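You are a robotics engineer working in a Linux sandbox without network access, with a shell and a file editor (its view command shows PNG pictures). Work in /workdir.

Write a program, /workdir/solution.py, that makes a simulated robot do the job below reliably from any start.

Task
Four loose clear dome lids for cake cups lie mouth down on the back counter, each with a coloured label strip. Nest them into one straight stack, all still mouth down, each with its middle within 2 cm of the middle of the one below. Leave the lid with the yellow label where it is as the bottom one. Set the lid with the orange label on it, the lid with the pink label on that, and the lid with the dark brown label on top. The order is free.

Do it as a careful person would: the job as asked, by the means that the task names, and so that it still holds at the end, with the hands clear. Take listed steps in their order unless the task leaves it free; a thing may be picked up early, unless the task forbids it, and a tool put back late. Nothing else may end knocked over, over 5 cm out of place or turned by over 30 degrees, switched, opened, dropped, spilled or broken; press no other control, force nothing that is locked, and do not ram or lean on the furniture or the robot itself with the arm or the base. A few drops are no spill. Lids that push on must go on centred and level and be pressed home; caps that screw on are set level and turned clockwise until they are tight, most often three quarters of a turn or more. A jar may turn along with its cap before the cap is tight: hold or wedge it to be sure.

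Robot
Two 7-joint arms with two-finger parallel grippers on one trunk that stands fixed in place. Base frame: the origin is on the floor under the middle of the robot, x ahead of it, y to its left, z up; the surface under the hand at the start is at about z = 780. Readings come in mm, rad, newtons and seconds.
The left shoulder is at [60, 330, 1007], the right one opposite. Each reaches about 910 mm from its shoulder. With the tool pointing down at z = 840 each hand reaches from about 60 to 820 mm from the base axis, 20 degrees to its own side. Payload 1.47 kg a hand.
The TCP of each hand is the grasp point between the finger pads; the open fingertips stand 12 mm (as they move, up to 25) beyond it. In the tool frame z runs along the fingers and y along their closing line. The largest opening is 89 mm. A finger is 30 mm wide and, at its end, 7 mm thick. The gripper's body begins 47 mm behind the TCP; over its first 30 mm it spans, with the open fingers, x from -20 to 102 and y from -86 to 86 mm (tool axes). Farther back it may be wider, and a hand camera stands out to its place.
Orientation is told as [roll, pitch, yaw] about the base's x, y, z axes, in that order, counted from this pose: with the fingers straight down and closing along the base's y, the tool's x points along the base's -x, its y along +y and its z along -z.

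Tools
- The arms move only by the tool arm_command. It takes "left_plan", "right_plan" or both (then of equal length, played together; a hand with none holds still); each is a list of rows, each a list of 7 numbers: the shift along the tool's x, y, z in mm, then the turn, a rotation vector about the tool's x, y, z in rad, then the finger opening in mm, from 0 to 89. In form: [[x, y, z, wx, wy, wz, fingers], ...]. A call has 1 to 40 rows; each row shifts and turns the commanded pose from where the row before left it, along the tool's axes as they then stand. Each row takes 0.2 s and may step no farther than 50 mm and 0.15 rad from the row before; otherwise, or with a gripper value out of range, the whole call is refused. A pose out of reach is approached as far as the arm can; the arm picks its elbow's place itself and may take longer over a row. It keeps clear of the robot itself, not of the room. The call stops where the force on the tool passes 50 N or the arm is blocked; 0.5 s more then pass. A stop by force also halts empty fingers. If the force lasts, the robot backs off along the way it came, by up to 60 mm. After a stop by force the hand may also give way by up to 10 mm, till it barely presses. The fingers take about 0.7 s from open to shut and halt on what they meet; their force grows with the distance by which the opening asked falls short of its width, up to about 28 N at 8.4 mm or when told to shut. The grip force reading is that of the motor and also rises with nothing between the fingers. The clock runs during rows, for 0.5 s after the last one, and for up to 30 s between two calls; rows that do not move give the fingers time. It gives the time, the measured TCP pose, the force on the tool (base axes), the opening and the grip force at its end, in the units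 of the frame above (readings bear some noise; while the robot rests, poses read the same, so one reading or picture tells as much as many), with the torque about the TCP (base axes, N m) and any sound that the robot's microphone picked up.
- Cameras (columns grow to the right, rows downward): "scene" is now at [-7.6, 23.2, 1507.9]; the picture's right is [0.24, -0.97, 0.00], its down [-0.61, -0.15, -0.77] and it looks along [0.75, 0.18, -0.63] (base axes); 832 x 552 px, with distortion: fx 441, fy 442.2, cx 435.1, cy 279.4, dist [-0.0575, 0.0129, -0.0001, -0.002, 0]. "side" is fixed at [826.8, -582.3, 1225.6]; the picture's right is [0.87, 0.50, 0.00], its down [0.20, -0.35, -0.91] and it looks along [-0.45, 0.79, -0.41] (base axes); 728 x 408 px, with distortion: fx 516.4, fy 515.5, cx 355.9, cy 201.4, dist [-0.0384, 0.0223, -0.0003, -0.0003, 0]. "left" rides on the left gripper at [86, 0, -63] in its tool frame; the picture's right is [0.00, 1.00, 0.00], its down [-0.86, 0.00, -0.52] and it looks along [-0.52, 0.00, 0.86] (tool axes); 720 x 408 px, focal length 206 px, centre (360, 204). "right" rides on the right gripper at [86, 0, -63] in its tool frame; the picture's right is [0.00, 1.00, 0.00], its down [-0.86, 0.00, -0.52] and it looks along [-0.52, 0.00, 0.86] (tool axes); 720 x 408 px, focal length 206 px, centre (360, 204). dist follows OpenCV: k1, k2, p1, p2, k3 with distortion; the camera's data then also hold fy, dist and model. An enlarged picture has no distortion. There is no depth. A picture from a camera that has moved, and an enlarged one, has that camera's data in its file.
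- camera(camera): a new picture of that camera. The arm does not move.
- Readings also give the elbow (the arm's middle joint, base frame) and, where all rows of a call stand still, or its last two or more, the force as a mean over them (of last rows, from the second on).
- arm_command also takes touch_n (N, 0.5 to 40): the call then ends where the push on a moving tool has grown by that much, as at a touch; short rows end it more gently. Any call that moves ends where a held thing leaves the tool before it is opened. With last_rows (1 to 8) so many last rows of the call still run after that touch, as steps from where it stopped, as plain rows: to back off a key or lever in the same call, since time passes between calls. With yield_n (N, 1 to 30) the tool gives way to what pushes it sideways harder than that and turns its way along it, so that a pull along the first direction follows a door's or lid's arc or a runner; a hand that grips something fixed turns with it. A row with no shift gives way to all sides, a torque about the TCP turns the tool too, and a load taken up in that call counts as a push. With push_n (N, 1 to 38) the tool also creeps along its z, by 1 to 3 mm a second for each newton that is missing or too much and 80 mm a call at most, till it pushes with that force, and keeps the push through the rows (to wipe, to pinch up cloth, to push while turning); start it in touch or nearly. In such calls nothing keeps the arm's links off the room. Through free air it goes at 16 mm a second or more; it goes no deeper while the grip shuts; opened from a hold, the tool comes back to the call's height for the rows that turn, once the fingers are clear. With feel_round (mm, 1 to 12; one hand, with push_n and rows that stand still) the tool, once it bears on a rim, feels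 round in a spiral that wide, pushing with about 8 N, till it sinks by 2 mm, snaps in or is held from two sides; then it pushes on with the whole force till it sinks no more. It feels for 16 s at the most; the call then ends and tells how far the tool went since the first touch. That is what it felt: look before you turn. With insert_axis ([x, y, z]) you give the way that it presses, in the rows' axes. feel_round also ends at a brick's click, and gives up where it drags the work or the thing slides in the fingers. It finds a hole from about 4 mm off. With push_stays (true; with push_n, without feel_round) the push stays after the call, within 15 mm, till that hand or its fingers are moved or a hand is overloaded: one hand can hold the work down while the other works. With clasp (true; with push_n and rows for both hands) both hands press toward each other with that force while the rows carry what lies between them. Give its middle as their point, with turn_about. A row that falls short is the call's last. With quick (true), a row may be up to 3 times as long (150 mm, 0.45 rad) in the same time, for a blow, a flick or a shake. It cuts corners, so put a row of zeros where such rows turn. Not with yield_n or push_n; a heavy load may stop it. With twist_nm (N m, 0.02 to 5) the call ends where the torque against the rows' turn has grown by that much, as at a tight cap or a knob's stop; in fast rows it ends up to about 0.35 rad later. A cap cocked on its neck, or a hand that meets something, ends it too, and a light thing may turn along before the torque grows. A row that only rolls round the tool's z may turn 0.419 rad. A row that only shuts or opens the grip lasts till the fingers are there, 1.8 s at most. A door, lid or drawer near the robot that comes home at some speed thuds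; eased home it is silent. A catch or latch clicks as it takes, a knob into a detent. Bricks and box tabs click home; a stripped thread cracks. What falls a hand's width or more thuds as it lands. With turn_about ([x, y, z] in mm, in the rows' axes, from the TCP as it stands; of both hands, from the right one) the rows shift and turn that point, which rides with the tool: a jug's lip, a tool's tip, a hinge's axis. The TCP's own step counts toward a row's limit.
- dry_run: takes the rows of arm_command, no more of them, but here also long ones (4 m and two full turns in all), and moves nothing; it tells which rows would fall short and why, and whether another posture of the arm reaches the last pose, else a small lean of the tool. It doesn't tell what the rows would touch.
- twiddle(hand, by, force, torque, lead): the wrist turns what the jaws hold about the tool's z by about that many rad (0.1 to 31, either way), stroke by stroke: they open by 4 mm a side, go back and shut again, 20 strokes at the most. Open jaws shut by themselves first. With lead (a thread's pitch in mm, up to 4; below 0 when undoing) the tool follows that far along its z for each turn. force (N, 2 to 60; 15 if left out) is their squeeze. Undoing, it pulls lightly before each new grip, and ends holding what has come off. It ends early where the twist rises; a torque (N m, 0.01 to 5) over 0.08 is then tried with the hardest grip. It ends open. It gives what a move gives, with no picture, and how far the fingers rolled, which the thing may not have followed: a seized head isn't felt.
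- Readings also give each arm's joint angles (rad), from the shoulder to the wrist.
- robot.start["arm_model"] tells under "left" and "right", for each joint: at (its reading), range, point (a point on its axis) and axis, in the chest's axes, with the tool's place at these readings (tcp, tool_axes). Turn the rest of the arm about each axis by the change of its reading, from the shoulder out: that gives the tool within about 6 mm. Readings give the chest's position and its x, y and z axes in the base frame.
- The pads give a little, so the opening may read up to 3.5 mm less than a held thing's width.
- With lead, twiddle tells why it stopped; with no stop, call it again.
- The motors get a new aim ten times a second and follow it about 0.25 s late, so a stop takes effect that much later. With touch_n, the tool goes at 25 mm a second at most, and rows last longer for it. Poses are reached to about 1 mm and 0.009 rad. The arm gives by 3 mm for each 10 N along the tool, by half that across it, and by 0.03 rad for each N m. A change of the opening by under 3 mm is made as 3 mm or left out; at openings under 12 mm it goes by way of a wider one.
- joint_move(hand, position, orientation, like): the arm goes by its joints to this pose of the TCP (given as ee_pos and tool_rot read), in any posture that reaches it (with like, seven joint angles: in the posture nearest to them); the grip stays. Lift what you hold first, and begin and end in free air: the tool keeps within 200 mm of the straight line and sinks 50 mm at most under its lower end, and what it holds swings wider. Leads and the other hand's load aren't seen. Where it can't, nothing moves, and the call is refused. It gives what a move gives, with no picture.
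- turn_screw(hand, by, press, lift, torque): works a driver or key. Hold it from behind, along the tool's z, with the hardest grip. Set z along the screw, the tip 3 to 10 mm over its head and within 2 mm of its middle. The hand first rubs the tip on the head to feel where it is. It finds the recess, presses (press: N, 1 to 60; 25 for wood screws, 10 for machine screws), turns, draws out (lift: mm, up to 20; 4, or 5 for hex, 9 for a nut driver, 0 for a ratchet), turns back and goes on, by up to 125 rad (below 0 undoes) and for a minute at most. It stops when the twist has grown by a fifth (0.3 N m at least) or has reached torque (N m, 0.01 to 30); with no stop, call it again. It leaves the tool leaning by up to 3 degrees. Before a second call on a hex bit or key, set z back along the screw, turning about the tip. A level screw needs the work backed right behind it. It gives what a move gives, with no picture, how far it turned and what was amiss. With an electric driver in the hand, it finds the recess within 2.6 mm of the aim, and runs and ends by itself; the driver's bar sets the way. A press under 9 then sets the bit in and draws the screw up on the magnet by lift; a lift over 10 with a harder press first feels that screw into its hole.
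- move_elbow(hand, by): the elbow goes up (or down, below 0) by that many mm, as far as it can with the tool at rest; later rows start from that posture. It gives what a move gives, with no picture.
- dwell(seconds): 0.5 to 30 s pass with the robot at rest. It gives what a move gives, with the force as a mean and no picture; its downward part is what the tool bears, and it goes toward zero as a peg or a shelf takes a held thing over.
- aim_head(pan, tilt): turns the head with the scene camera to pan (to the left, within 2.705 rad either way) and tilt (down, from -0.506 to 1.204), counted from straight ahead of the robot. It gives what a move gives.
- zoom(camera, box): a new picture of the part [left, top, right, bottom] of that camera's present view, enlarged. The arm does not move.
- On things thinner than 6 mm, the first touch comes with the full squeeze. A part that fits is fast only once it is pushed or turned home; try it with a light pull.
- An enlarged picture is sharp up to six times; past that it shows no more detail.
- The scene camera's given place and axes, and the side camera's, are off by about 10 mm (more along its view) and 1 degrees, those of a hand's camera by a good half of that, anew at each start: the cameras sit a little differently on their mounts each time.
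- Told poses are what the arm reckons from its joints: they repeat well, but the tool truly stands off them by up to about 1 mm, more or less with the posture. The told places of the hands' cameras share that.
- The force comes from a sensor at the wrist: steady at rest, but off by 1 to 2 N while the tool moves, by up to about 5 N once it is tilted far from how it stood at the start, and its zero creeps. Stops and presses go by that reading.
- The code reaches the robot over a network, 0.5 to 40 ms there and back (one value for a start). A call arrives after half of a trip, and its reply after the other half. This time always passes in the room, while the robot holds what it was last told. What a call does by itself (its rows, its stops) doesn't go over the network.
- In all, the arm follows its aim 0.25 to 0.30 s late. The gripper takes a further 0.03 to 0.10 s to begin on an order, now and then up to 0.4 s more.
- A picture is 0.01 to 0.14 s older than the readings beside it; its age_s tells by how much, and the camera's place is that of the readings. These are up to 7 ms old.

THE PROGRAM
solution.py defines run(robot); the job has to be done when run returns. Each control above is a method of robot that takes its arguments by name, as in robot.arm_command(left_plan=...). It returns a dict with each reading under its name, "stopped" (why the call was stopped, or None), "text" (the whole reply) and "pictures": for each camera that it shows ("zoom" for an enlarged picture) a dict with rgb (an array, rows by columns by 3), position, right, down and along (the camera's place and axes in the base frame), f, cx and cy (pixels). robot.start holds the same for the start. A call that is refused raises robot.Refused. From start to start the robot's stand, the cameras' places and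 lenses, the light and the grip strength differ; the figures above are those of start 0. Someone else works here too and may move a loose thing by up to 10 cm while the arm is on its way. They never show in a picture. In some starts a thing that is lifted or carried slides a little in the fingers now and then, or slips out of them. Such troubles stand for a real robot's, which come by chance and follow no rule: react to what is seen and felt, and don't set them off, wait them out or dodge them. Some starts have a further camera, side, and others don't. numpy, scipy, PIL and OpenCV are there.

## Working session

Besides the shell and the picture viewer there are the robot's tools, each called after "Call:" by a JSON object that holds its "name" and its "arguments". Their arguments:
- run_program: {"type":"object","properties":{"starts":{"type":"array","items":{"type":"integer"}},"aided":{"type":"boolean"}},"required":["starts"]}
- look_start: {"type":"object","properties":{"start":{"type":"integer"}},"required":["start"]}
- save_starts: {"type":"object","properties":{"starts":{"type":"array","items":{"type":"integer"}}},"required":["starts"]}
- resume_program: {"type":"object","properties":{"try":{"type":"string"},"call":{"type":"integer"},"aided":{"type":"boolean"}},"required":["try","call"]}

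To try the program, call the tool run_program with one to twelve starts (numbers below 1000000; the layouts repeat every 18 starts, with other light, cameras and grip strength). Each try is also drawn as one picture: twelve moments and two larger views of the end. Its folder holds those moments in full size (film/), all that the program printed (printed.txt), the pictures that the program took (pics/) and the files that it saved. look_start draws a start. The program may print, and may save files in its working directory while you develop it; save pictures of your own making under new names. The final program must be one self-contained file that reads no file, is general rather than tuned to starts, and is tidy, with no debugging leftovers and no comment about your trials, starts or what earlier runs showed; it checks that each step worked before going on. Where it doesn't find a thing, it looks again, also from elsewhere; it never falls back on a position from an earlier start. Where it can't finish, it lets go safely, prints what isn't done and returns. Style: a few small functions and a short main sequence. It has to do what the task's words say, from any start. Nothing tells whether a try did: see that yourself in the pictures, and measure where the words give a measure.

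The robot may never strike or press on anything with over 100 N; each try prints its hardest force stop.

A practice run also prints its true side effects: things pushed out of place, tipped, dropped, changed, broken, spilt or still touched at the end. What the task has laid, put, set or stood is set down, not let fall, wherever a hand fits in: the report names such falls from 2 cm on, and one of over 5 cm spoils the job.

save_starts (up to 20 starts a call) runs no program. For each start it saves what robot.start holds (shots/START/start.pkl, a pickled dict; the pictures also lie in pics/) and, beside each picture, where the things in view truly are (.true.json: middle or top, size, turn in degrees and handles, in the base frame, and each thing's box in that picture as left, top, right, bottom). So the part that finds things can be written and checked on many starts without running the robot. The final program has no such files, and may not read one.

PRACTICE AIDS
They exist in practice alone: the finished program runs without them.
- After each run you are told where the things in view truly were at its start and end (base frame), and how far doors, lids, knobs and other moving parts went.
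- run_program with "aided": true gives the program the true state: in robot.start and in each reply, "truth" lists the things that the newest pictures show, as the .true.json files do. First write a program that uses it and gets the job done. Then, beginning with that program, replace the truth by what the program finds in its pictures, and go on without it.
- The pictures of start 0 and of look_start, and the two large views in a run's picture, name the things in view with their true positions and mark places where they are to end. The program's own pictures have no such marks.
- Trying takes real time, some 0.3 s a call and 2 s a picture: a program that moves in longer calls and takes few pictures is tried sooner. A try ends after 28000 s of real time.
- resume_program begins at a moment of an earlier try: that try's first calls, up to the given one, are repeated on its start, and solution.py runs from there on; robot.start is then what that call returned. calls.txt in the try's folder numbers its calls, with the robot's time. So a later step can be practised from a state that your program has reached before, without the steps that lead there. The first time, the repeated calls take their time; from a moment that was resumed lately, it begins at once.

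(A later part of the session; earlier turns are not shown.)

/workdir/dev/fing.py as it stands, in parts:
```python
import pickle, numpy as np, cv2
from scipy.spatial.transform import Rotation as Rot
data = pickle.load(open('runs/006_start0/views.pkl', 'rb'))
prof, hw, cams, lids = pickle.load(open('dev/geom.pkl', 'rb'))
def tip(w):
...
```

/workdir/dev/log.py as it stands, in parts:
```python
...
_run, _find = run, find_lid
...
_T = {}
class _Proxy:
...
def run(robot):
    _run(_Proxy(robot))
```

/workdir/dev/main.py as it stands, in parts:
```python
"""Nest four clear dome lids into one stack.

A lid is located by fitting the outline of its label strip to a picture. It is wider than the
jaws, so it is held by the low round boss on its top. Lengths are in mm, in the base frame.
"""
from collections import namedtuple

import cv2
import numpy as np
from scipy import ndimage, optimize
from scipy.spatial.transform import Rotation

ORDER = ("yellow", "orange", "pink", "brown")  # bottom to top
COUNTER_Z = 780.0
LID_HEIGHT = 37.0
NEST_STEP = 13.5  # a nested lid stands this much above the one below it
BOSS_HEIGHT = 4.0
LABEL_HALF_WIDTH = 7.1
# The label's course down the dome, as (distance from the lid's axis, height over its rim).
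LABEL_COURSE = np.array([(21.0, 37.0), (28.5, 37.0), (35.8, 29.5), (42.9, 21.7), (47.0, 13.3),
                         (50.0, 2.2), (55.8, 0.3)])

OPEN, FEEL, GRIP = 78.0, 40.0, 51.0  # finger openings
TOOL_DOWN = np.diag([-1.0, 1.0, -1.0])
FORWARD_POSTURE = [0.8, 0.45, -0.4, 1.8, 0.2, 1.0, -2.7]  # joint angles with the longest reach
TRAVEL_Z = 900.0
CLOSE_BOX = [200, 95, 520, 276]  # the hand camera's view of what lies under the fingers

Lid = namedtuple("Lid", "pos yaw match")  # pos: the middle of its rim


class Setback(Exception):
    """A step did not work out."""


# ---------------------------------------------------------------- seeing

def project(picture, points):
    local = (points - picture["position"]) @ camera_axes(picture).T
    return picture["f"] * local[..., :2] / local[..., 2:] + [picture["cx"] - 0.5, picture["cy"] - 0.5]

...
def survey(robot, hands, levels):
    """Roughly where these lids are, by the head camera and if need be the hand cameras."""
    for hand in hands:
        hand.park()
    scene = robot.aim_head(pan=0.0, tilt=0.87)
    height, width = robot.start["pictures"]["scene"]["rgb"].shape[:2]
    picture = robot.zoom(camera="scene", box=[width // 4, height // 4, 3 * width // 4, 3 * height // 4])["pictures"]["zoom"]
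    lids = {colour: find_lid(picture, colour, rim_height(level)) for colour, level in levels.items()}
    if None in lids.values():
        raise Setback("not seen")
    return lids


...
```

```bash
cd /workdir; python3 - <<'EOF'
src = open('dev/main.py').read()
head = '''"""Nest four clear dome lids into one stack.

A lid is located by fitting the outline of its label strip to a picture. It is wider than the
jaws, so it is held by the low round boss on its top. Lengths are in mm, in the base frame.
"""
from collections import namedtuple

import cv2
import numpy as np
from scipy import ndimage, optimize
from scipy.spatial.transform import Rotation

ORDER = ("yellow", "orange", "pink", "brown")  # bottom to top
# Per label: hue range (degrees, 0 is red, 90 yellow), least strength, brightness range.
LABEL_TONES = {"yellow": ((72, 105), 0.17, (-2.0, 1.0)), "orange": ((25, 75), 0.40, (-0.7, 1.0)),
               "pink": ((-40, 7), 0.085, (-0.9, 1.0)), "brown": ((8, 32), 0.20, (-2.0, -0.25))}
# The label's course down the dome, as (distance from the lid's axis, height over its rim).
LABEL_COURSE = np.array([(21.0, 37.0), (28.5, 37.0), (35.8, 29.5), (42.9, 21.7), (47.0, 13.3),
                         (50.0, 2.2), (55.8, 0.3)])
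LABEL_HALF_WIDTH = 7.1
LID_HEIGHT = 37.0
BOSS_HEIGHT = 4.0
NEST_STEP = 13.5  # a nested lid stands this much above the one below it
SQUEEZE = np.array([1.02, 0.9, 1.0])  # how a lid gives between the fingers
COUNTER = np.array([570.0, 0.0, 780.0])  # the middle of the top in front of the robot

OPEN, FEEL, GRIP = 78.0, 40.0, 51.0  # finger openings
TOOL_DOWN = np.diag([-1.0, 1.0, -1.0])
FOLDED = [0.7, -0.7, -0.7, 2.4, -0.45, 1.35, -2.9]  # joint angles for waiting at the side
LEANING = [0.8, 0.45, -0.4, 1.8, 0.2, 1.0, -2.7]  # and for reaching far over the counter
TRAVEL_Z, HIGH_Z = 900.0, 950.0
CLOSE_BOX, WIDE_BOX = [180, 75, 540, 279], [0, 0, 720, 408]  # parts of a hand camera's view

Lid = namedtuple("Lid", "pos yaw match")  # pos: the middle of its rim


class Setback(Exception):
    """A step did not work out."""


# ---------------------------------------------------------------- seeing

def camera_axes(picture):
    return np.array([picture["right"], picture["down"], picture["along"]])


def project(picture, points):
    local = (points - picture["position"]) @ camera_axes(picture).T
    return picture["f"] * local[..., :2] / local[..., 2:] + [picture["cx"] - 0.5, picture["cy"] - 0.5]


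def sight_line(picture, pixel):
    """The way from the camera to a pixel, scaled to a depth of 1."""
    x, y = (np.asarray(pixel) + 0.5 - [picture["cx"], picture["cy"]]) / picture["f"]
    return np.array([x, y, 1.0]) @ camera_axes(picture)


def tones(picture):
    """Hue, colour strength and brightness, all relative to the pale counter."""
    rgb = cv2.GaussianBlur(picture["rgb"].astype(np.float32), (0, 0), 1.0) + 8
    grey = rgb.mean(axis=2)
    counter = np.median(rgb[grey >= np.median(grey)], axis=0)
    red, green, blue = np.moveaxis(np.log(rgb / counter), 2, 0)
    return np.degrees(np.arctan2(green - blue, red - green)), np.hypot(green - blue, red - green), red


def label_blobs(picture, colour):
    """The patches of a label's colour that have mostly bare counter around them."""
    hue, strength, bright = tones(picture)
    (hue_from, hue_to), least, (darkest, lightest) = LABEL_TONES[colour]
    mask = (hue > hue_from) & (hue < hue_to) & (strength > least) & (bright > darkest) & (bright < lightest)
    mask = ndimage.binary_fill_holes(ndimage.binary_closing(mask, np.ones((3, 3))))
    index = ndimage.label(ndimage.binary_opening(mask, np.ones((3, 3))))[0]
    bare = (strength < 0.15) & (bright > -0.8)
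    for i in np.flatnonzero(np.bincount(index.ravel()) > 40)[1:]:
        blob = index == i
        distance = cv2.distanceTransform((~blob).astype(np.uint8), cv2.DIST_L2, 5)
        if bare[(distance > 3) & (distance < 8)].mean() > 0.6:
            yield blob


def label_points(pose, along, across, shape):
    """Points of the label of a lid at (x, y, z, yaw); at yaw 0 the label faces the robot."""
    radius, height = (np.interp(along, range(len(LABEL_COURSE)), v) for v in LABEL_COURSE.T)
    cos, sin = np.cos(pose[3]), np.sin(pose[3])
    side = LABEL_HALF_WIDTH * np.asarray(across)
    return np.stack([-cos * radius - sin * side, -sin * radius + cos * side, height], -1) * shape + pose[:3]


def overlap(picture, blob, pose, shape):
    """How well the label at this pose covers the blob, from 0 to 1."""
    drawn = np.zeros(blob.shape, np.uint8)
    for i in range(len(LABEL_COURSE) - 1):
        corners = project(picture, label_points(pose, [i, i, i + 1, i + 1], [-1, 1, 1, -1], shape))
        cv2.fillConvexPoly(drawn, np.round(corners * 16).astype(np.int32), 1, shift=4)
    return np.sum(blob & (drawn > 0)) / np.sum(blob | (drawn > 0))


def fit_label(picture, blob, middle, rim_z, shape):
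    """The lid whose label best matches a blob that lies about the point middle."""
    outside, inside = (cv2.distanceTransform(m.astype(np.uint8), cv2.DIST_L2, 5) for m in (~blob, blob))
    edge_distance = np.where(blob, 0.5 - inside, outside - 0.5)
    last = len(LABEL_COURSE) - 1
    along = np.r_[np.tile(np.linspace(0.2, last - 0.2, 20), 2), [0] * 7, [last] * 7]
    across = np.r_[[-1] * 20, [1] * 20, np.tile(np.linspace(-0.7, 0.7, 7), 2)]

    def misfit(pose):
        pixels = project(picture, label_points(pose, along, across, shape))
        gaps = ndimage.map_coordinates(edge_distance, pixels.T[::-1], order=1, mode="nearest")
        return np.r_[gaps, [0.1 * (pose[2] - rim_z)] * 9]

    guesses = [[middle[0] + 38 * np.cos(yaw), middle[1] + 38 * np.sin(yaw), rim_z, yaw]
               for yaw in np.arange(-np.pi, np.pi, np.pi / 6)]
    poses = [optimize.least_squares(misfit, guess, loss="soft_l1", x_scale=[1, 1, 1, 0.03], max_nfev=40).x
             for guess in guesses]
    lids = [Lid(pose[:3], pose[3], overlap(picture, blob, pose, shape)) for pose in poses]
    return max(lids, key=lambda lid: lid.match - 0.003 * abs(lid.pos[2] - rim_z))


def find_lid(picture, colour, near, radius, shape=1.0):
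    """The lid with this label within radius of near and at about its height, or None."""
    lids = []
    for blob in label_blobs(picture, colour):
        line = sight_line(picture, np.argwhere(blob).mean(axis=0)[::-1])
        depth = (near[2] + 0.6 * LID_HEIGHT - picture["position"][2]) / line[2]
        middle = picture["position"] + depth * line
        area = blob.sum() * (depth / picture["f"]) ** 2
        if depth > 0 and 200 < area < 1700 and apart(middle, near) < radius + 50:
            lids.append(fit_label(picture, blob, middle, near[2], shape))
    lids = [lid for lid in lids if lid.match > 0.7 and apart(lid.pos, near) < radius]
    return max(lids, key=lambda lid: lid.match, default=None)


def fingertip_pixels(picture):
    """The middles of the dark fingertips that stand up from the picture's lower edge."""
    _, strength, bright = tones(picture)
    dark = ndimage.binary_opening((bright < -0.75) & (strength < 0.2), np.ones((9, 9)))
    index = ndimage.label(dark)[0]
    tips = []
    for i in set(index[-1]) - {0}:
        rows, columns = np.nonzero(index == i)
        tips.append((columns[rows < rows.min() + 10].mean(), rows.min() - 0.5))
    return sorted(tips)


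def apart(a, b):
    """The distance between two places, seen from above."""
    return np.hypot(a[0] - b[0], a[1] - b[1])


# ---------------------------------------------------------------- moving

def finger_length(opening):
    """How far the fingertips stand beyond the TCP; they swing forward as they close."""
    return np.sqrt(55.0 ** 2 - (opening / 2 - 9.0) ** 2) - 29.5


class Hand:
    """One arm with its fingers pointing straight down."""

    def __init__(self, robot, name):
        self.robot, self.name = robot, name
        self.side = 1 if name == "left" else -1
        self.shoulder = (60, 330 * self.side)
        self.reply = robot.start
        self.opening = OPEN
        self.camera_error = None

    def read(self, what):
        return np.array(self.reply[f"{self.name}_{what}"], float)

    @property
    def pos(self):
        return self.read("ee_pos")

    @property
    def axes(self):
        return Rotation.from_euler("xyz", self.read("tool_rot")).as_matrix() @ TOOL_DOWN

    def play(self, rows, **options):
        """Run these rows and tell whether they were stopped."""
        for first in range(0, len(rows), 40):
            self.reply = self.robot.arm_command(**{f"{self.name}_plan": rows[first:first + 40]}, **options)
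            if self.reply["stopped"]:
                return True
        return False

    def rows_to(self, target, step):
        shift = np.asarray(target, float) - self.pos
        turn = Rotation.from_matrix(self.axes.T @ TOOL_DOWN).as_rotvec()
        count = int(max(np.linalg.norm(shift) / step, np.linalg.norm(turn) / 0.12)) + 1
        frames = [self.axes @ Rotation.from_rotvec(turn * i / count).as_matrix() for i in range(count)]
        return [np.r_[shift @ frame / count, turn / count, self.opening].tolist() for frame in frames]

    def move(self, target, step=40.0):
        stopped = self.play(self.rows_to(target, step))
        if stopped or np.linalg.norm(self.pos - target) > 5:
            raise Setback(f"the {self.name} hand's move ended early: {self.reply['stopped']}")

    def move_z(self, z, step=20.0):
        self.move([*self.pos[:2], z], step)

    def lower_to_touch(self, z):
        """Go down slowly, no farther than z, and tell whether something was touched."""
        return self.play(self.rows_to([*self.pos[:2], z], 1.5), touch_n=2.0)

    def set_fingers(self, opening):
        self.opening = opening
        self.play([[0, 0, 0, 0, 0, 0, opening]])

    def swing(self, place, posture):
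        """Go to a place in the air, in a chosen posture of the arm."""
        if np.linalg.norm(self.pos - place) < 5:
            return
        if self.pos[2] < HIGH_Z - 5:
            self.move_z(HIGH_Z)
        try:
            self.reply = self.robot.joint_move(hand=self.name, position=place, orientation=[0, 0, 0], like=posture)
        except self.robot.Refused:
            self.move(place)

    def park(self):
        self.swing([380, 400 * self.side, 1000], FOLDED)

    def enter(self):
        self.swing([530, 100 * self.side, HIGH_Z], LEANING)

    def picture(self, box):
        picture = self.robot.zoom(camera=self.name, box=box)["pictures"]["zoom"]
        if self.camera_error is not None:
            picture["position"] = picture["position"] + self.axes @ self.camera_error
        return picture

    def calibrate(self):
        """Find where the hand camera truly sits from where it sees the fingertips."""
        for x, y in ((480, 130), (450, 230), (500, 30), (420, 130)):
            if self.camera_error is not None:
                return
            self.move([x, y * self.side, TRAVEL_Z])
            picture = self.picture([250, 160, 470, 285])
            tips = fingertip_pixels(picture)
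            if len(tips) == 2 and abs(tips[0][1] - tips[1][1]) < 18:
                opening = self.read("opening")
                lines = np.array([sight_line(picture, tip) for tip in tips])
                depth = (opening + 8.0) / np.linalg.norm(lines[1] - lines[0])
                seen = picture["position"] + depth * lines.mean(axis=0)
                error = [15.0, 0.0, finger_length(opening) - 1.0] - (seen - self.pos) @ self.axes
                if np.linalg.norm(error) < 30:
                    self.camera_error = error
        raise Setback(f"the {self.name} camera does not show the fingertips clearly")


# ---------------------------------------------------------------- the job

def rim_height(level):
    return COUNTER[2] + level * NEST_STEP


def overviews(robot, hands):
    """Pictures of the counter: from the head, then from each hand in several places."""
    for hand in hands:
        hand.park()
    robot.aim_head(pan=0.0, tilt=0.88)
    head = robot.start["pictures"]["scene"]
    size = np.array(head["rgb"].shape[1::-1])
    half = size * min(0.58 * head["f"] / size[0], 0.5)
    yield robot.zoom(camera="scene", box=np.r_[size / 2 - half, size / 2 + half].astype(int).tolist())["pictures"]["zoom"]
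    for hand in hands:
        hand.enter()
        for x, y in ((480, 100), (640, 100), (520, 300)):
            hand.move([x, y * hand.side, HIGH_Z])
            yield hand.picture(WIDE_BOX)
        hand.park()


def search(robot, hands, colour, level):
    """Roughly where a lid is."""
    for picture in overviews(robot, hands):
        lid = find_lid(picture, colour, np.r_[COUNTER[:2], rim_height(level)], 450)
        if lid:
            return np.r_[lid.pos[:2], rim_height(level)]
    raise Setback(f"the {colour} lid is nowhere to be seen")


def centre_over(hand, colour, place, stand_off, boxes, step=40.0):
    """Bring the TCP to stand_off from a lid, following the lid until it is seen to be there."""
    for _ in range(5):
        hand.move(place + stand_off, step)
        lid = next(filter(None, (find_lid(hand.picture(box), colour, place, 160) for box in boxes)), None)
        if lid is None:
            raise Setback(f"the {colour} lid is not where it was")
        if apart(lid.pos, place) < 20:
            return lid.pos
        place = np.r_[lid.pos[:2], place[2]]
    raise Setback(f"the {colour} lid is not seen in one place")


def feel_rim_height(hand, lid):
    """Touch the top of a lid and tell from that how high its rim is."""
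    offset = LID_HEIGHT + finger_length(FEEL)
    hand.move(lid + [0, 0, offset + 10])
    hand.set_fingers(FEEL)
    touched = hand.lower_to_touch(lid[2] + offset - 12)
    rim_z = hand.pos[2] - offset
    hand.move_z(hand.pos[2] + 3)
    hand.set_fingers(OPEN)
    if not touched:
        raise Setback("no lid is felt under the fingers")
    return rim_z


GRIP_OFFSET = np.array([0, 0, LID_HEIGHT - BOSS_HEIGHT + finger_length(54)])


def check_hold(hand, colour):
    """The way from the held lid's middle to the TCP."""
    expected = hand.pos - GRIP_OFFSET
    lid = find_lid(hand.picture(CLOSE_BOX), colour, expected, 20, SQUEEZE)
    if lid is None or abs(lid.pos[2] - expected[2]) > 7:
        raise Setback(f"the {colour} lid is not firmly in the fingers")
    return hand.pos - np.r_[lid.pos[:2], expected[2]]


def pick(hand, colour, lid):
    hand.move(lid + GRIP_OFFSET, 5)
    hand.set_fingers(GRIP)
    hand.move_z(hand.pos[2] + 15, 8)
    check_hold(hand, colour)


def set_on(hand, level, stack):
    """Carry the held lid to the stack and lower it onto its seat."""
    clear = np.array([0, 0, LID_HEIGHT + 8])
    beside = [0, np.copysign(115, hand.pos[1] - stack[1]), 0]
    hand.move_z(stack[2] + clear[2] + GRIP_OFFSET[2], 15)
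    seen = centre_over(hand, ORDER[level - 1], stack, GRIP_OFFSET + clear + beside, [WIDE_BOX], 25)
    stack[:2] = seen[:2]
    target = stack + check_hold(hand, ORDER[level])
    hand.move(target + clear, 20)
    hand.move(target + [0, 0, NEST_STEP + 8], 8)
    if not hand.lower_to_touch(target[2] + NEST_STEP - 6):
        raise Setback("the stack is not felt under the lid")
    hand.set_fingers(OPEN)


def put_back(hand, lid):
    if hand.opening == GRIP:
        if hand.read("opening") > GRIP + 1:
            hand.move([*lid[:2], hand.pos[2]], 25)
            hand.move(lid + GRIP_OFFSET + [0, 0, 8], 10)
            hand.lower_to_touch(lid[2] + GRIP_OFFSET[2] - 5)
        hand.set_fingers(OPEN)


def nest(robot, hands, level, stack):
    colour = ORDER[level]
    hover = np.array([0, 0, LID_HEIGHT + 45])
    lid = search(robot, hands, colour, 0)
    hand = min(hands, key=lambda h: max(apart(h.shoulder, lid), apart(h.shoulder, stack)))
    for other in hands:
        if other is not hand:
            other.park()
    hand.enter()
    hand.calibrate()
    hand.move([*lid[:2], TRAVEL_Z])
    if apart(lid, stack) < 130:
        lid[2] = rim_height(level)
    lid = centre_over(hand, colour, lid, hover, [CLOSE_BOX, WIDE_BOX])
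    lid[2] = feel_rim_height(hand, lid)
    if np.linalg.norm(lid - stack - [0, 0, NEST_STEP]) > 8:
        try:
            pick(hand, colour, lid)
            set_on(hand, level, stack)
        except Setback:
            put_back(hand, lid)
            raise
        lid = centre_over(hand, colour, stack + [0, 0, NEST_STEP], hover, [CLOSE_BOX, WIDE_BOX], 10)
        lid[2] = feel_rim_height(hand, lid)
        if np.linalg.norm(lid - stack - [0, 0, NEST_STEP]) > 8:
            raise Setback(f"the {colour} lid is not nested")
    return lid


def run(robot):
    hands = [Hand(robot, "left"), Hand(robot, "right")]
    stack = search(robot, hands, ORDER[0], 0)
    level, setbacks = 1, 0
    while level < len(ORDER) and setbacks < 5:
        try:
            stack = nest(robot, hands, level, stack)
            level += 1
        except Setback as setback:
            print(setback)
            setbacks += 1
    for hand in hands:
        hand.park()
'''
open('dev/main.py', 'w').write(head)
s = open('dev/log.py').read()
s = s.replace("    return lid\n_cal", "    _SAVE.append(dict(pic={k: v for k, v in picture.items()}, colour=colour, args=[np.array(x) for x in a], truth=t, got=None if lid is None else tuple(lid)))\n    return lid\n_SAVE = []\n_cal")
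s = s.replace("    _run(_Proxy(robot))", "    import pickle\n    try: _run(_Proxy(robot))\n    finally: pickle.dump(_SAVE, open('finds.pkl', 'wb'))\n    print('END', {c: _T.get(c + '_now') for c in _NAMES})")
open('dev/log.py', 'w').write(s)
EOF
cat dev/main.py dev/log.py > solution.py; df -h /workdir | tail -1
```

```text
/dev/vda        252G  1.6G   80G   2% /
```

Call:
{"name": "run_program", "arguments": {"starts": [0], "aided": true}}

```text
start 0: the program ran to its end; ended at 189 s after 160 calls; force stops 0; side effects: none; picture: runs/010_start0/film.png
truly, at the start (base frame, mm): carrot dome lid middle [538.0, 284.0, 798.0], turned -88.0 degrees; confetti dome lid middle [546.0, 84.0, 798.0], turned -88.0 degrees; strawberries and cream dome lid middle [553.0, -116.0, 798.0], turned -88.0 degrees; smores dome lid middle [692.0, 190.0, 798.0], turned -88.0 degrees; top back counter drawer middle [624.0, 418.0, 674.0], slid to 0.0 (shut 0.0, open 475.0)
truly, at the end (base frame, mm): carrot dome lid middle [545.0, 86.0, 812.0], turned -88.0 degrees; confetti dome lid middle [545.0, 86.0, 798.0], turned -88.0 degrees; strawberries and cream dome lid middle [556.0, -117.0, 798.0], turned -87.0 degrees; smores dome lid middle [692.0, 190.0, 798.0], turned -88.0 degrees; top back counter drawer middle [624.0, 418.0, 674.0], slid to 0.0 (shut 0.0, open 475.0); teacher gift box middle [766.0, -489.0, 842.0], turned -88.0 degrees
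truly, parts that move: top back counter drawer slides from 0 (shut) to 475 (open) mm: 0 at the start, 0 to 0 on the way, 0 at the end; upper middle back counter drawer slides from 0 (shut) to 475 (open) mm: 0 at the start, 0 to 0 on the way, 0 at the end; lower middle back counter drawer slides from 0 (shut) to 475 (open) mm: 0 at the start, 0 to 0 on the way, 0 at the end; left gift cupboard door turns from 0 (shut) to 94 (open) degrees: 0 at the start, 0 to 0 on the way, 0 at the end
p78.4 gf0.1 Fz0.1 J[0.5, 0.2, -0.1]   
136 t159.1 joint r [380.2, -399.9, 1000.1] op78.4 gf0.1 Fz0.1 J[0.7, -0.7, -0.7]   
137 aim_head  
138 zoom scene 
   FIND pink [ 552.4 -127.2  783. ] yaw 3 m 0.98 ERR [-2.6 -9.2  3. ] 0.26
139 t162.9 joint r [530.6, -101.6, 950.7] op78.4 gf0.0 Fz0.0 J[0.7, 0.2, -0.2]   
   CAL right [ 2.4 -3.5 -7.1]
140 t164.6 arm_c r [552.4, -125.1, 900.2] op78.4 gf0.0 Fz0.3 J[0.6, 0.3, -0.2]   
141 t165.5 arm_c r [551.6, -127.0, 861.8] op78.4 gf0.2 Fz0.2 J[0.5, 0.3, -0.2]   
142 zoom right 
   FIND pink [ 555.6 -117.6  780.6] yaw 3 m 0.97 ERR [0.6 0.4 0.6] 0.32
143 t166.6 arm_c r [555.9, -117.7, 851.9] op78.4 gf0.1 Fz-0.2 J[0.6, 0.4, -0.2]   
144 t167.7 arm_c r [555.8, -117.7, 851.7] op40.5 gf0.1 Fz0.2 J[0.6, 0.4, -0.2]   
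145 t170.0 arm_c r [555.9, -117.7, 840.7] op40.5 gf0.0 Fz0.2 J[0.6, 0.4, -0.2] stopped in row 9 (right hand): TOUCH  
146 t170.8 arm_c r [556.0, -117.7, 843.8] op40.5 gf0.1 Fz0.0 J[0.5, 0.4, -0.2]   
147 t171.9 arm_c r [556.0, -117.7, 843.8] op78.4 gf0.0 Fz-0.2 J[0.5, 0.4, -0.2]   
148 t172.8 arm_c r [555.5, -117.3, 835.0] op78.4 gf0.1 Fz0.4 J[0.5, 0.4, -0.2]   
149 t174.9 arm_c r [555.6, -116.8, 836.1] op52.9 gf6.1 Fz2.8 J[0.5, 0.4, -0.2]   
150 t175.8 arm_c r [555.5, -117.4, 850.1] op52.4 gf5.3 Fz-0.3 J[0.5, 0.4, -0.2]   pink:(555, -117, 795, 4, 0)
151 zoom right 
   FIND pink [ 555.  -116.6  795.2] yaw 5 m 0.98 ERR [-0.   0.4  0.2] 0.27
152 t177.2 arm_c r [555.7, -117.6, 894.2] op52.4 gf5.2 Fz-0.3 J[0.5, 0.3, -0.1]   pink:(555, -118, 839, 3, 0)
153 t178.6 arm_c r [544.0, -29.2, 894.2] op52.4 gf5.1 Fz0.1 J[0.6, 0.4, -0.1]   pink:(544, -30, 839, 3, 1)
154 zoom right 
   FIND orange None (545.0, 86.0, 794.0, 2.0, 0)
155 t180.5 arm_c r [555.6, -118.2, 894.6] op52.4 gf5.3 Fz-0.3 J[0.5, 0.3, -0.1]   pink:(556, -118, 839, 3, 1)
156 t182.2 arm_c r [555.7, -117.1, 842.6] op52.4 gf4.6 Fz0.2 J[0.5, 0.4, -0.1]   pink:(556, -117, 787, 3, 1)
157 t184.1 arm_c r [555.7, -117.1, 835.8] op52.4 gf5.3 Fz0.9 J[0.5, 0.4, -0.1] stopped in row 7 (right hand): TOUCH  pink:(556, -117, 781, 3, 0)
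158 t185.0 arm_c r [555.7, -117.1, 835.7] op78.0 gf0.1 Fz0.4 J[0.5, 0.4, -0.1]   
the orange lid is not where it was
159 t186.9 arm_c r [556.1, -117.2, 950.1] op78.0 gf0.1 Fz0.0 J[0.5, 0.2, -0.1]   
160 t188.9 joint r [379.9, -399.9, 1000.0] op78.0 gf0.1 Fz0.5 J[0.7, -0.7, -0.7]   
END {'yellow': (545.0, 86.0, 780.0, 2.0, 0), 'orange': (545.0, 86.0, 794.0, 2.0, 0), 'pink': (556.0, -117.0, 780.0, 3.0, 0), 'brown': (692.0, 190.0, 780.0, 2.0, 0)}
```

```bash
cd /workdir; cut -c1-180 runs/010_start0/printed.txt | head -52; grep -v "^[0-9]" runs/010_start0/printed.txt | tail -n +9 | cut -c1-150
```

```text
1 t1.7 joint l [379.9, 400.1, 1000.0] op88.7 gf0.1 Fz0.1 J[0.7, -0.7, -0.7]   
2 t3.7 joint r [380.1, -399.2, 999.9] op88.7 gf0.0 Fz-0.1 J[0.7, -0.7, -0.7]   
3 aim_head  
4 zoom scene 
   FIND yellow [540.8  78.3 782.5] yaw 3 m 0.97 ERR [-5.2 -5.7  2.5] 0.28
5 aim_head  
6 zoom scene 
   FIND orange [532.8 281.3 781.7] yaw 3 m 0.89 ERR [-5.2 -2.7  1.7] 0.3
7 t8.2 joint l [530.5, 98.9, 949.8] op88.7 gf0.0 Fz0.1 J[0.6, 0.2, -0.2]   
8 t9.2 arm_c l [479.9, 131.1, 900.7] op78.0 gf0.0 Fz0.1 J[0.6, 0.1, -0.2]   
9 zoom left 
   CAL left [ 6.8 -4.4 -9.4]
10 t10.6 arm_c l [533.5, 280.8, 900.3] op78.0 gf0.0 Fz0.1 J[0.4, 0.1, -0.3]   
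11 t11.5 arm_c l [532.9, 281.7, 861.7] op78.0 gf0.1 Fz0.2 J[0.3, 0.2, -0.2]   
12 zoom left 
   FIND orange [538.8 283.9 780.8] yaw 1 m 0.97 ERR [ 0.8 -0.1  0.8] 0.25
13 t12.5 arm_c l [539.1, 283.8, 852.5] op78.0 gf0.1 Fz0.3 J[0.3, 0.2, -0.2]   
14 t13.6 arm_c l [538.9, 283.8, 852.3] op40.0 gf0.1 Fz0.1 J[0.3, 0.2, -0.2]   
15 t15.9 arm_c l [538.6, 284.0, 841.2] op40.0 gf0.1 Fz0.0 J[0.2, 0.2, -0.1] stopped in row 9 (left hand): TOUCH  
16 t16.7 arm_c l [538.7, 284.1, 844.6] op40.0 gf0.0 Fz0.1 J[0.2, 0.2, -0.1]   
17 t17.8 arm_c l [538.7, 284.1, 844.6] op78.0 gf0.1 Fz0.0 J[0.2, 0.2, -0.1]   
18 t18.7 arm_c l [538.9, 283.3, 834.8] op78.0 gf0.1 Fz0.1 J[0.2, 0.2, -0.1]   
19 t20.4 arm_c l [539.0, 283.6, 836.2] op53.2 gf5.9 Fz2.6 J[0.2, 0.2, -0.1]   
20 t21.3 arm_c l [538.6, 284.1, 849.6] op52.9 gf5.0 Fz0.2 J[0.2, 0.2, -0.1]   orange:(539, 284, 794, 2, 0)
21 zoom left 
   FIND orange [538.8 282.7 794.5] yaw 0 m 0.97 ERR [-0.2 -1.3  0.5] 0.24
22 t23.0 arm_c l [538.8, 283.9, 881.0] op52.9 gf5.3 Fz-0.1 J[0.2, 0.1, -0.1]   orange:(538, 284, 825, 2, 1)
23 t24.3 arm_c l [540.9, 193.3, 880.0] op52.9 gf4.9 Fz-0.3 J[0.3, 0.2, 0.0]   orange:(541, 194, 824, 2, 1)
24 zoom left 
   FIND yellow [546.8  83.  778. ] yaw -1 m 0.92 ERR [ 0.8 -1.  -2. ] 0.28
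25 zoom left 
   FIND orange [540.8 191.3 824.9] yaw 0 m 0.97 ERR [-0.2 -1.7  0.9] 0.23
26 t26.6 arm_c l [547.1, 84.2, 880.7] op52.9 gf5.2 Fz0.1 J[0.4, 0.3, 0.1]   orange:(547, 85, 825, 2, 1)
27 t27.7 arm_c l [547.2, 84.6, 857.8] op52.9 gf5.7 Fz1.1 J[0.4, 0.4, 0.1]   orange:(547, 85, 802, 2, 1)
28 t29.0 arm_c l [547.3, 85.4, 856.2] op53.6 gf6.8 Fz0.8 J[0.4, 0.4, 0.1] stopped in row 4 (left hand): TOUCH  orange:(547, 86, 800, 3, 2) yellow:(546, 86, 780, 3, 0)
29 t29.9 arm_c l [547.2, 85.4, 856.1] op78.4 gf0.1 Fz0.3 J[0.4, 0.4, 0.1]   orange:(546, 86, 794, 3, 0)
30 t30.9 arm_c l [545.9, 82.8, 875.1] op78.4 gf0.0 Fz-0.1 J[0.4, 0.4, 0.1]   
31 zoom left 
   FIND orange [544.4  85.2 797.5] yaw 2 m 0.94 ERR [-1.6 -0.8  3.5] 0.25
32 t31.9 arm_c l [545.0, 85.0, 869.1] op78.4 gf0.0 Fz0.2 J[0.4, 0.3, 0.1]   
33 t33.0 arm_c l [545.1, 84.9, 869.0] op40.5 gf0.1 Fz0.0 J[0.4, 0.3, 0.1]   
34 t35.9 arm_c l [545.2, 85.2, 855.1] op40.5 gf0.0 Fz1.0 J[0.4, 0.4, 0.1] stopped in row 12 (left hand): TOUCH  
35 t36.7 arm_c l [545.3, 85.4, 858.5] op40.0 gf0.0 Fz0.3 J[0.4, 0.4, 0.1]   
36 t37.8 arm_c l [545.0, 85.4, 858.2] op78.0 gf0.2 Fz0.3 J[0.4, 0.4, 0.1]   
37 t39.4 arm_c l [544.8, 84.8, 950.4] op78.4 gf0.2 Fz0.1 J[0.4, 0.3, 0.1]   
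38 t41.2 joint l [379.9, 399.7, 999.6] op78.0 gf0.0 Fz0.1 J[0.7, -0.7, -0.7]   
39 aim_head  
40 zoom scene 
   FIND pink [ 550.6 -125.5  782.2] yaw 2 m 0.95 ERR [-2.4 -9.5  2.2] 0.29
41 t44.3 joint r [530.2, -96.9, 949.4] op88.7 gf0.1 Fz0.2 J[0.6, 0.2, -0.2]   
42 t45.4 arm_c r [480.1, -131.9, 899.8] op78.0 gf0.1 Fz0.3 J[0.6, 0.1, -0.2]   
43 zoom right 
   FIND pink [ 550.6 -125.5  782.2] yaw 2 m 0.95 ERR [-2.4 -9.5  2.2] 0.29
   CAL right [ 2.4 -3.5 -7.1]
   FIND pink [ 552.9 -115.6  780.5] yaw 2 m 0.97 ERR [-0.1  0.4  0.5] 0.35
   FIND pink [ 552.1 -114.5  794.2] yaw 2 m 0.98 ERR [0.1 0.5 0.2] 0.24
   FIND orange None (545.0, 86.0, 794.0, 2.0, 0)
the orange lid is not where it was
   FIND pink [ 551.1 -125.9  782.3] yaw 2 m 0.96 ERR [-1.9 -9.9  2.3] 0.23
   CAL right [ 2.4 -3.5 -7.1]
   FIND pink [ 553.2 -115.9  780.2] yaw 2 m 0.97 ERR [0.2 0.1 0.2] 0.26
   FIND pink [ 553.4 -115.4  794.6] yaw 4 m 0.98 ERR [-0.6  1.6  0.6] 0.26
   FIND orange None (545.0, 86.0, 794.0, 2.0, 0)
the orange lid is not where it was
   FIND pink [ 552.3 -125.8  783. ] yaw 3 m 0.98 ERR [-2.7 -8.8  3. ] 0.29
   CAL right [ 2.4 -3.5 -7.1]
   FIND pink [ 555.2 -116.6  780.3] yaw 3 m 0.97 ERR [0.2 0.4 0.3] 0.25
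   FIND pink [ 554.7 -116.4  794.1] yaw 4 m 0.98 ERR [-0.3  0.6  0.1] 0.19
   FIND orange None (545.0, 86.0, 794.0, 2.0, 0)
the orange lid is not where it was
   FIND pink [ 551.9 -126.8  782.7] yaw 3 m 0.96 ERR [-3.1 -9.8  2.7] 0.31
   CAL right [ 2.4 -3.5 -7.1]
   FIND pink [ 554.9 -117.   780.4] yaw 3 m 0.97 ERR [-0.1 -0.   0.4] 0.24
   FIND pink [ 554.9 -116.6  793.7] yaw 4 m 0.98 ERR [-0.1  0.4 -0.3] 0.21
   FIND orange None (545.0, 86.0, 794.0, 2.0, 0)
the orange lid is not where it was
   FIND pink [ 552.4 -127.2  783. ] yaw 3 m 0.98 ERR [-2.6 -9.2  3. ] 0.26
   CAL right [ 2.4 -3.5 -7.1]
   FIND pink [ 555.6 -117.6  780.6] yaw 3 m 0.97 ERR [0.6 0.4 0.6] 0.32
   FIND pink [ 555.  -116.6  795.2] yaw 5 m 0.98 ERR [-0.   0.4  0.2] 0.27
   FIND orange None (545.0, 86.0, 794.0, 2.0, 0)
the orange lid is not where it was
END {'yellow': (545.0, 86.0, 780.0, 2.0, 0), 'orange': (545.0, 86.0, 794.0, 2.0, 0), 'pink': (556.0, -117.0, 780.0, 3.0, 0), 'brown': (692.0, 190.0, 7
```

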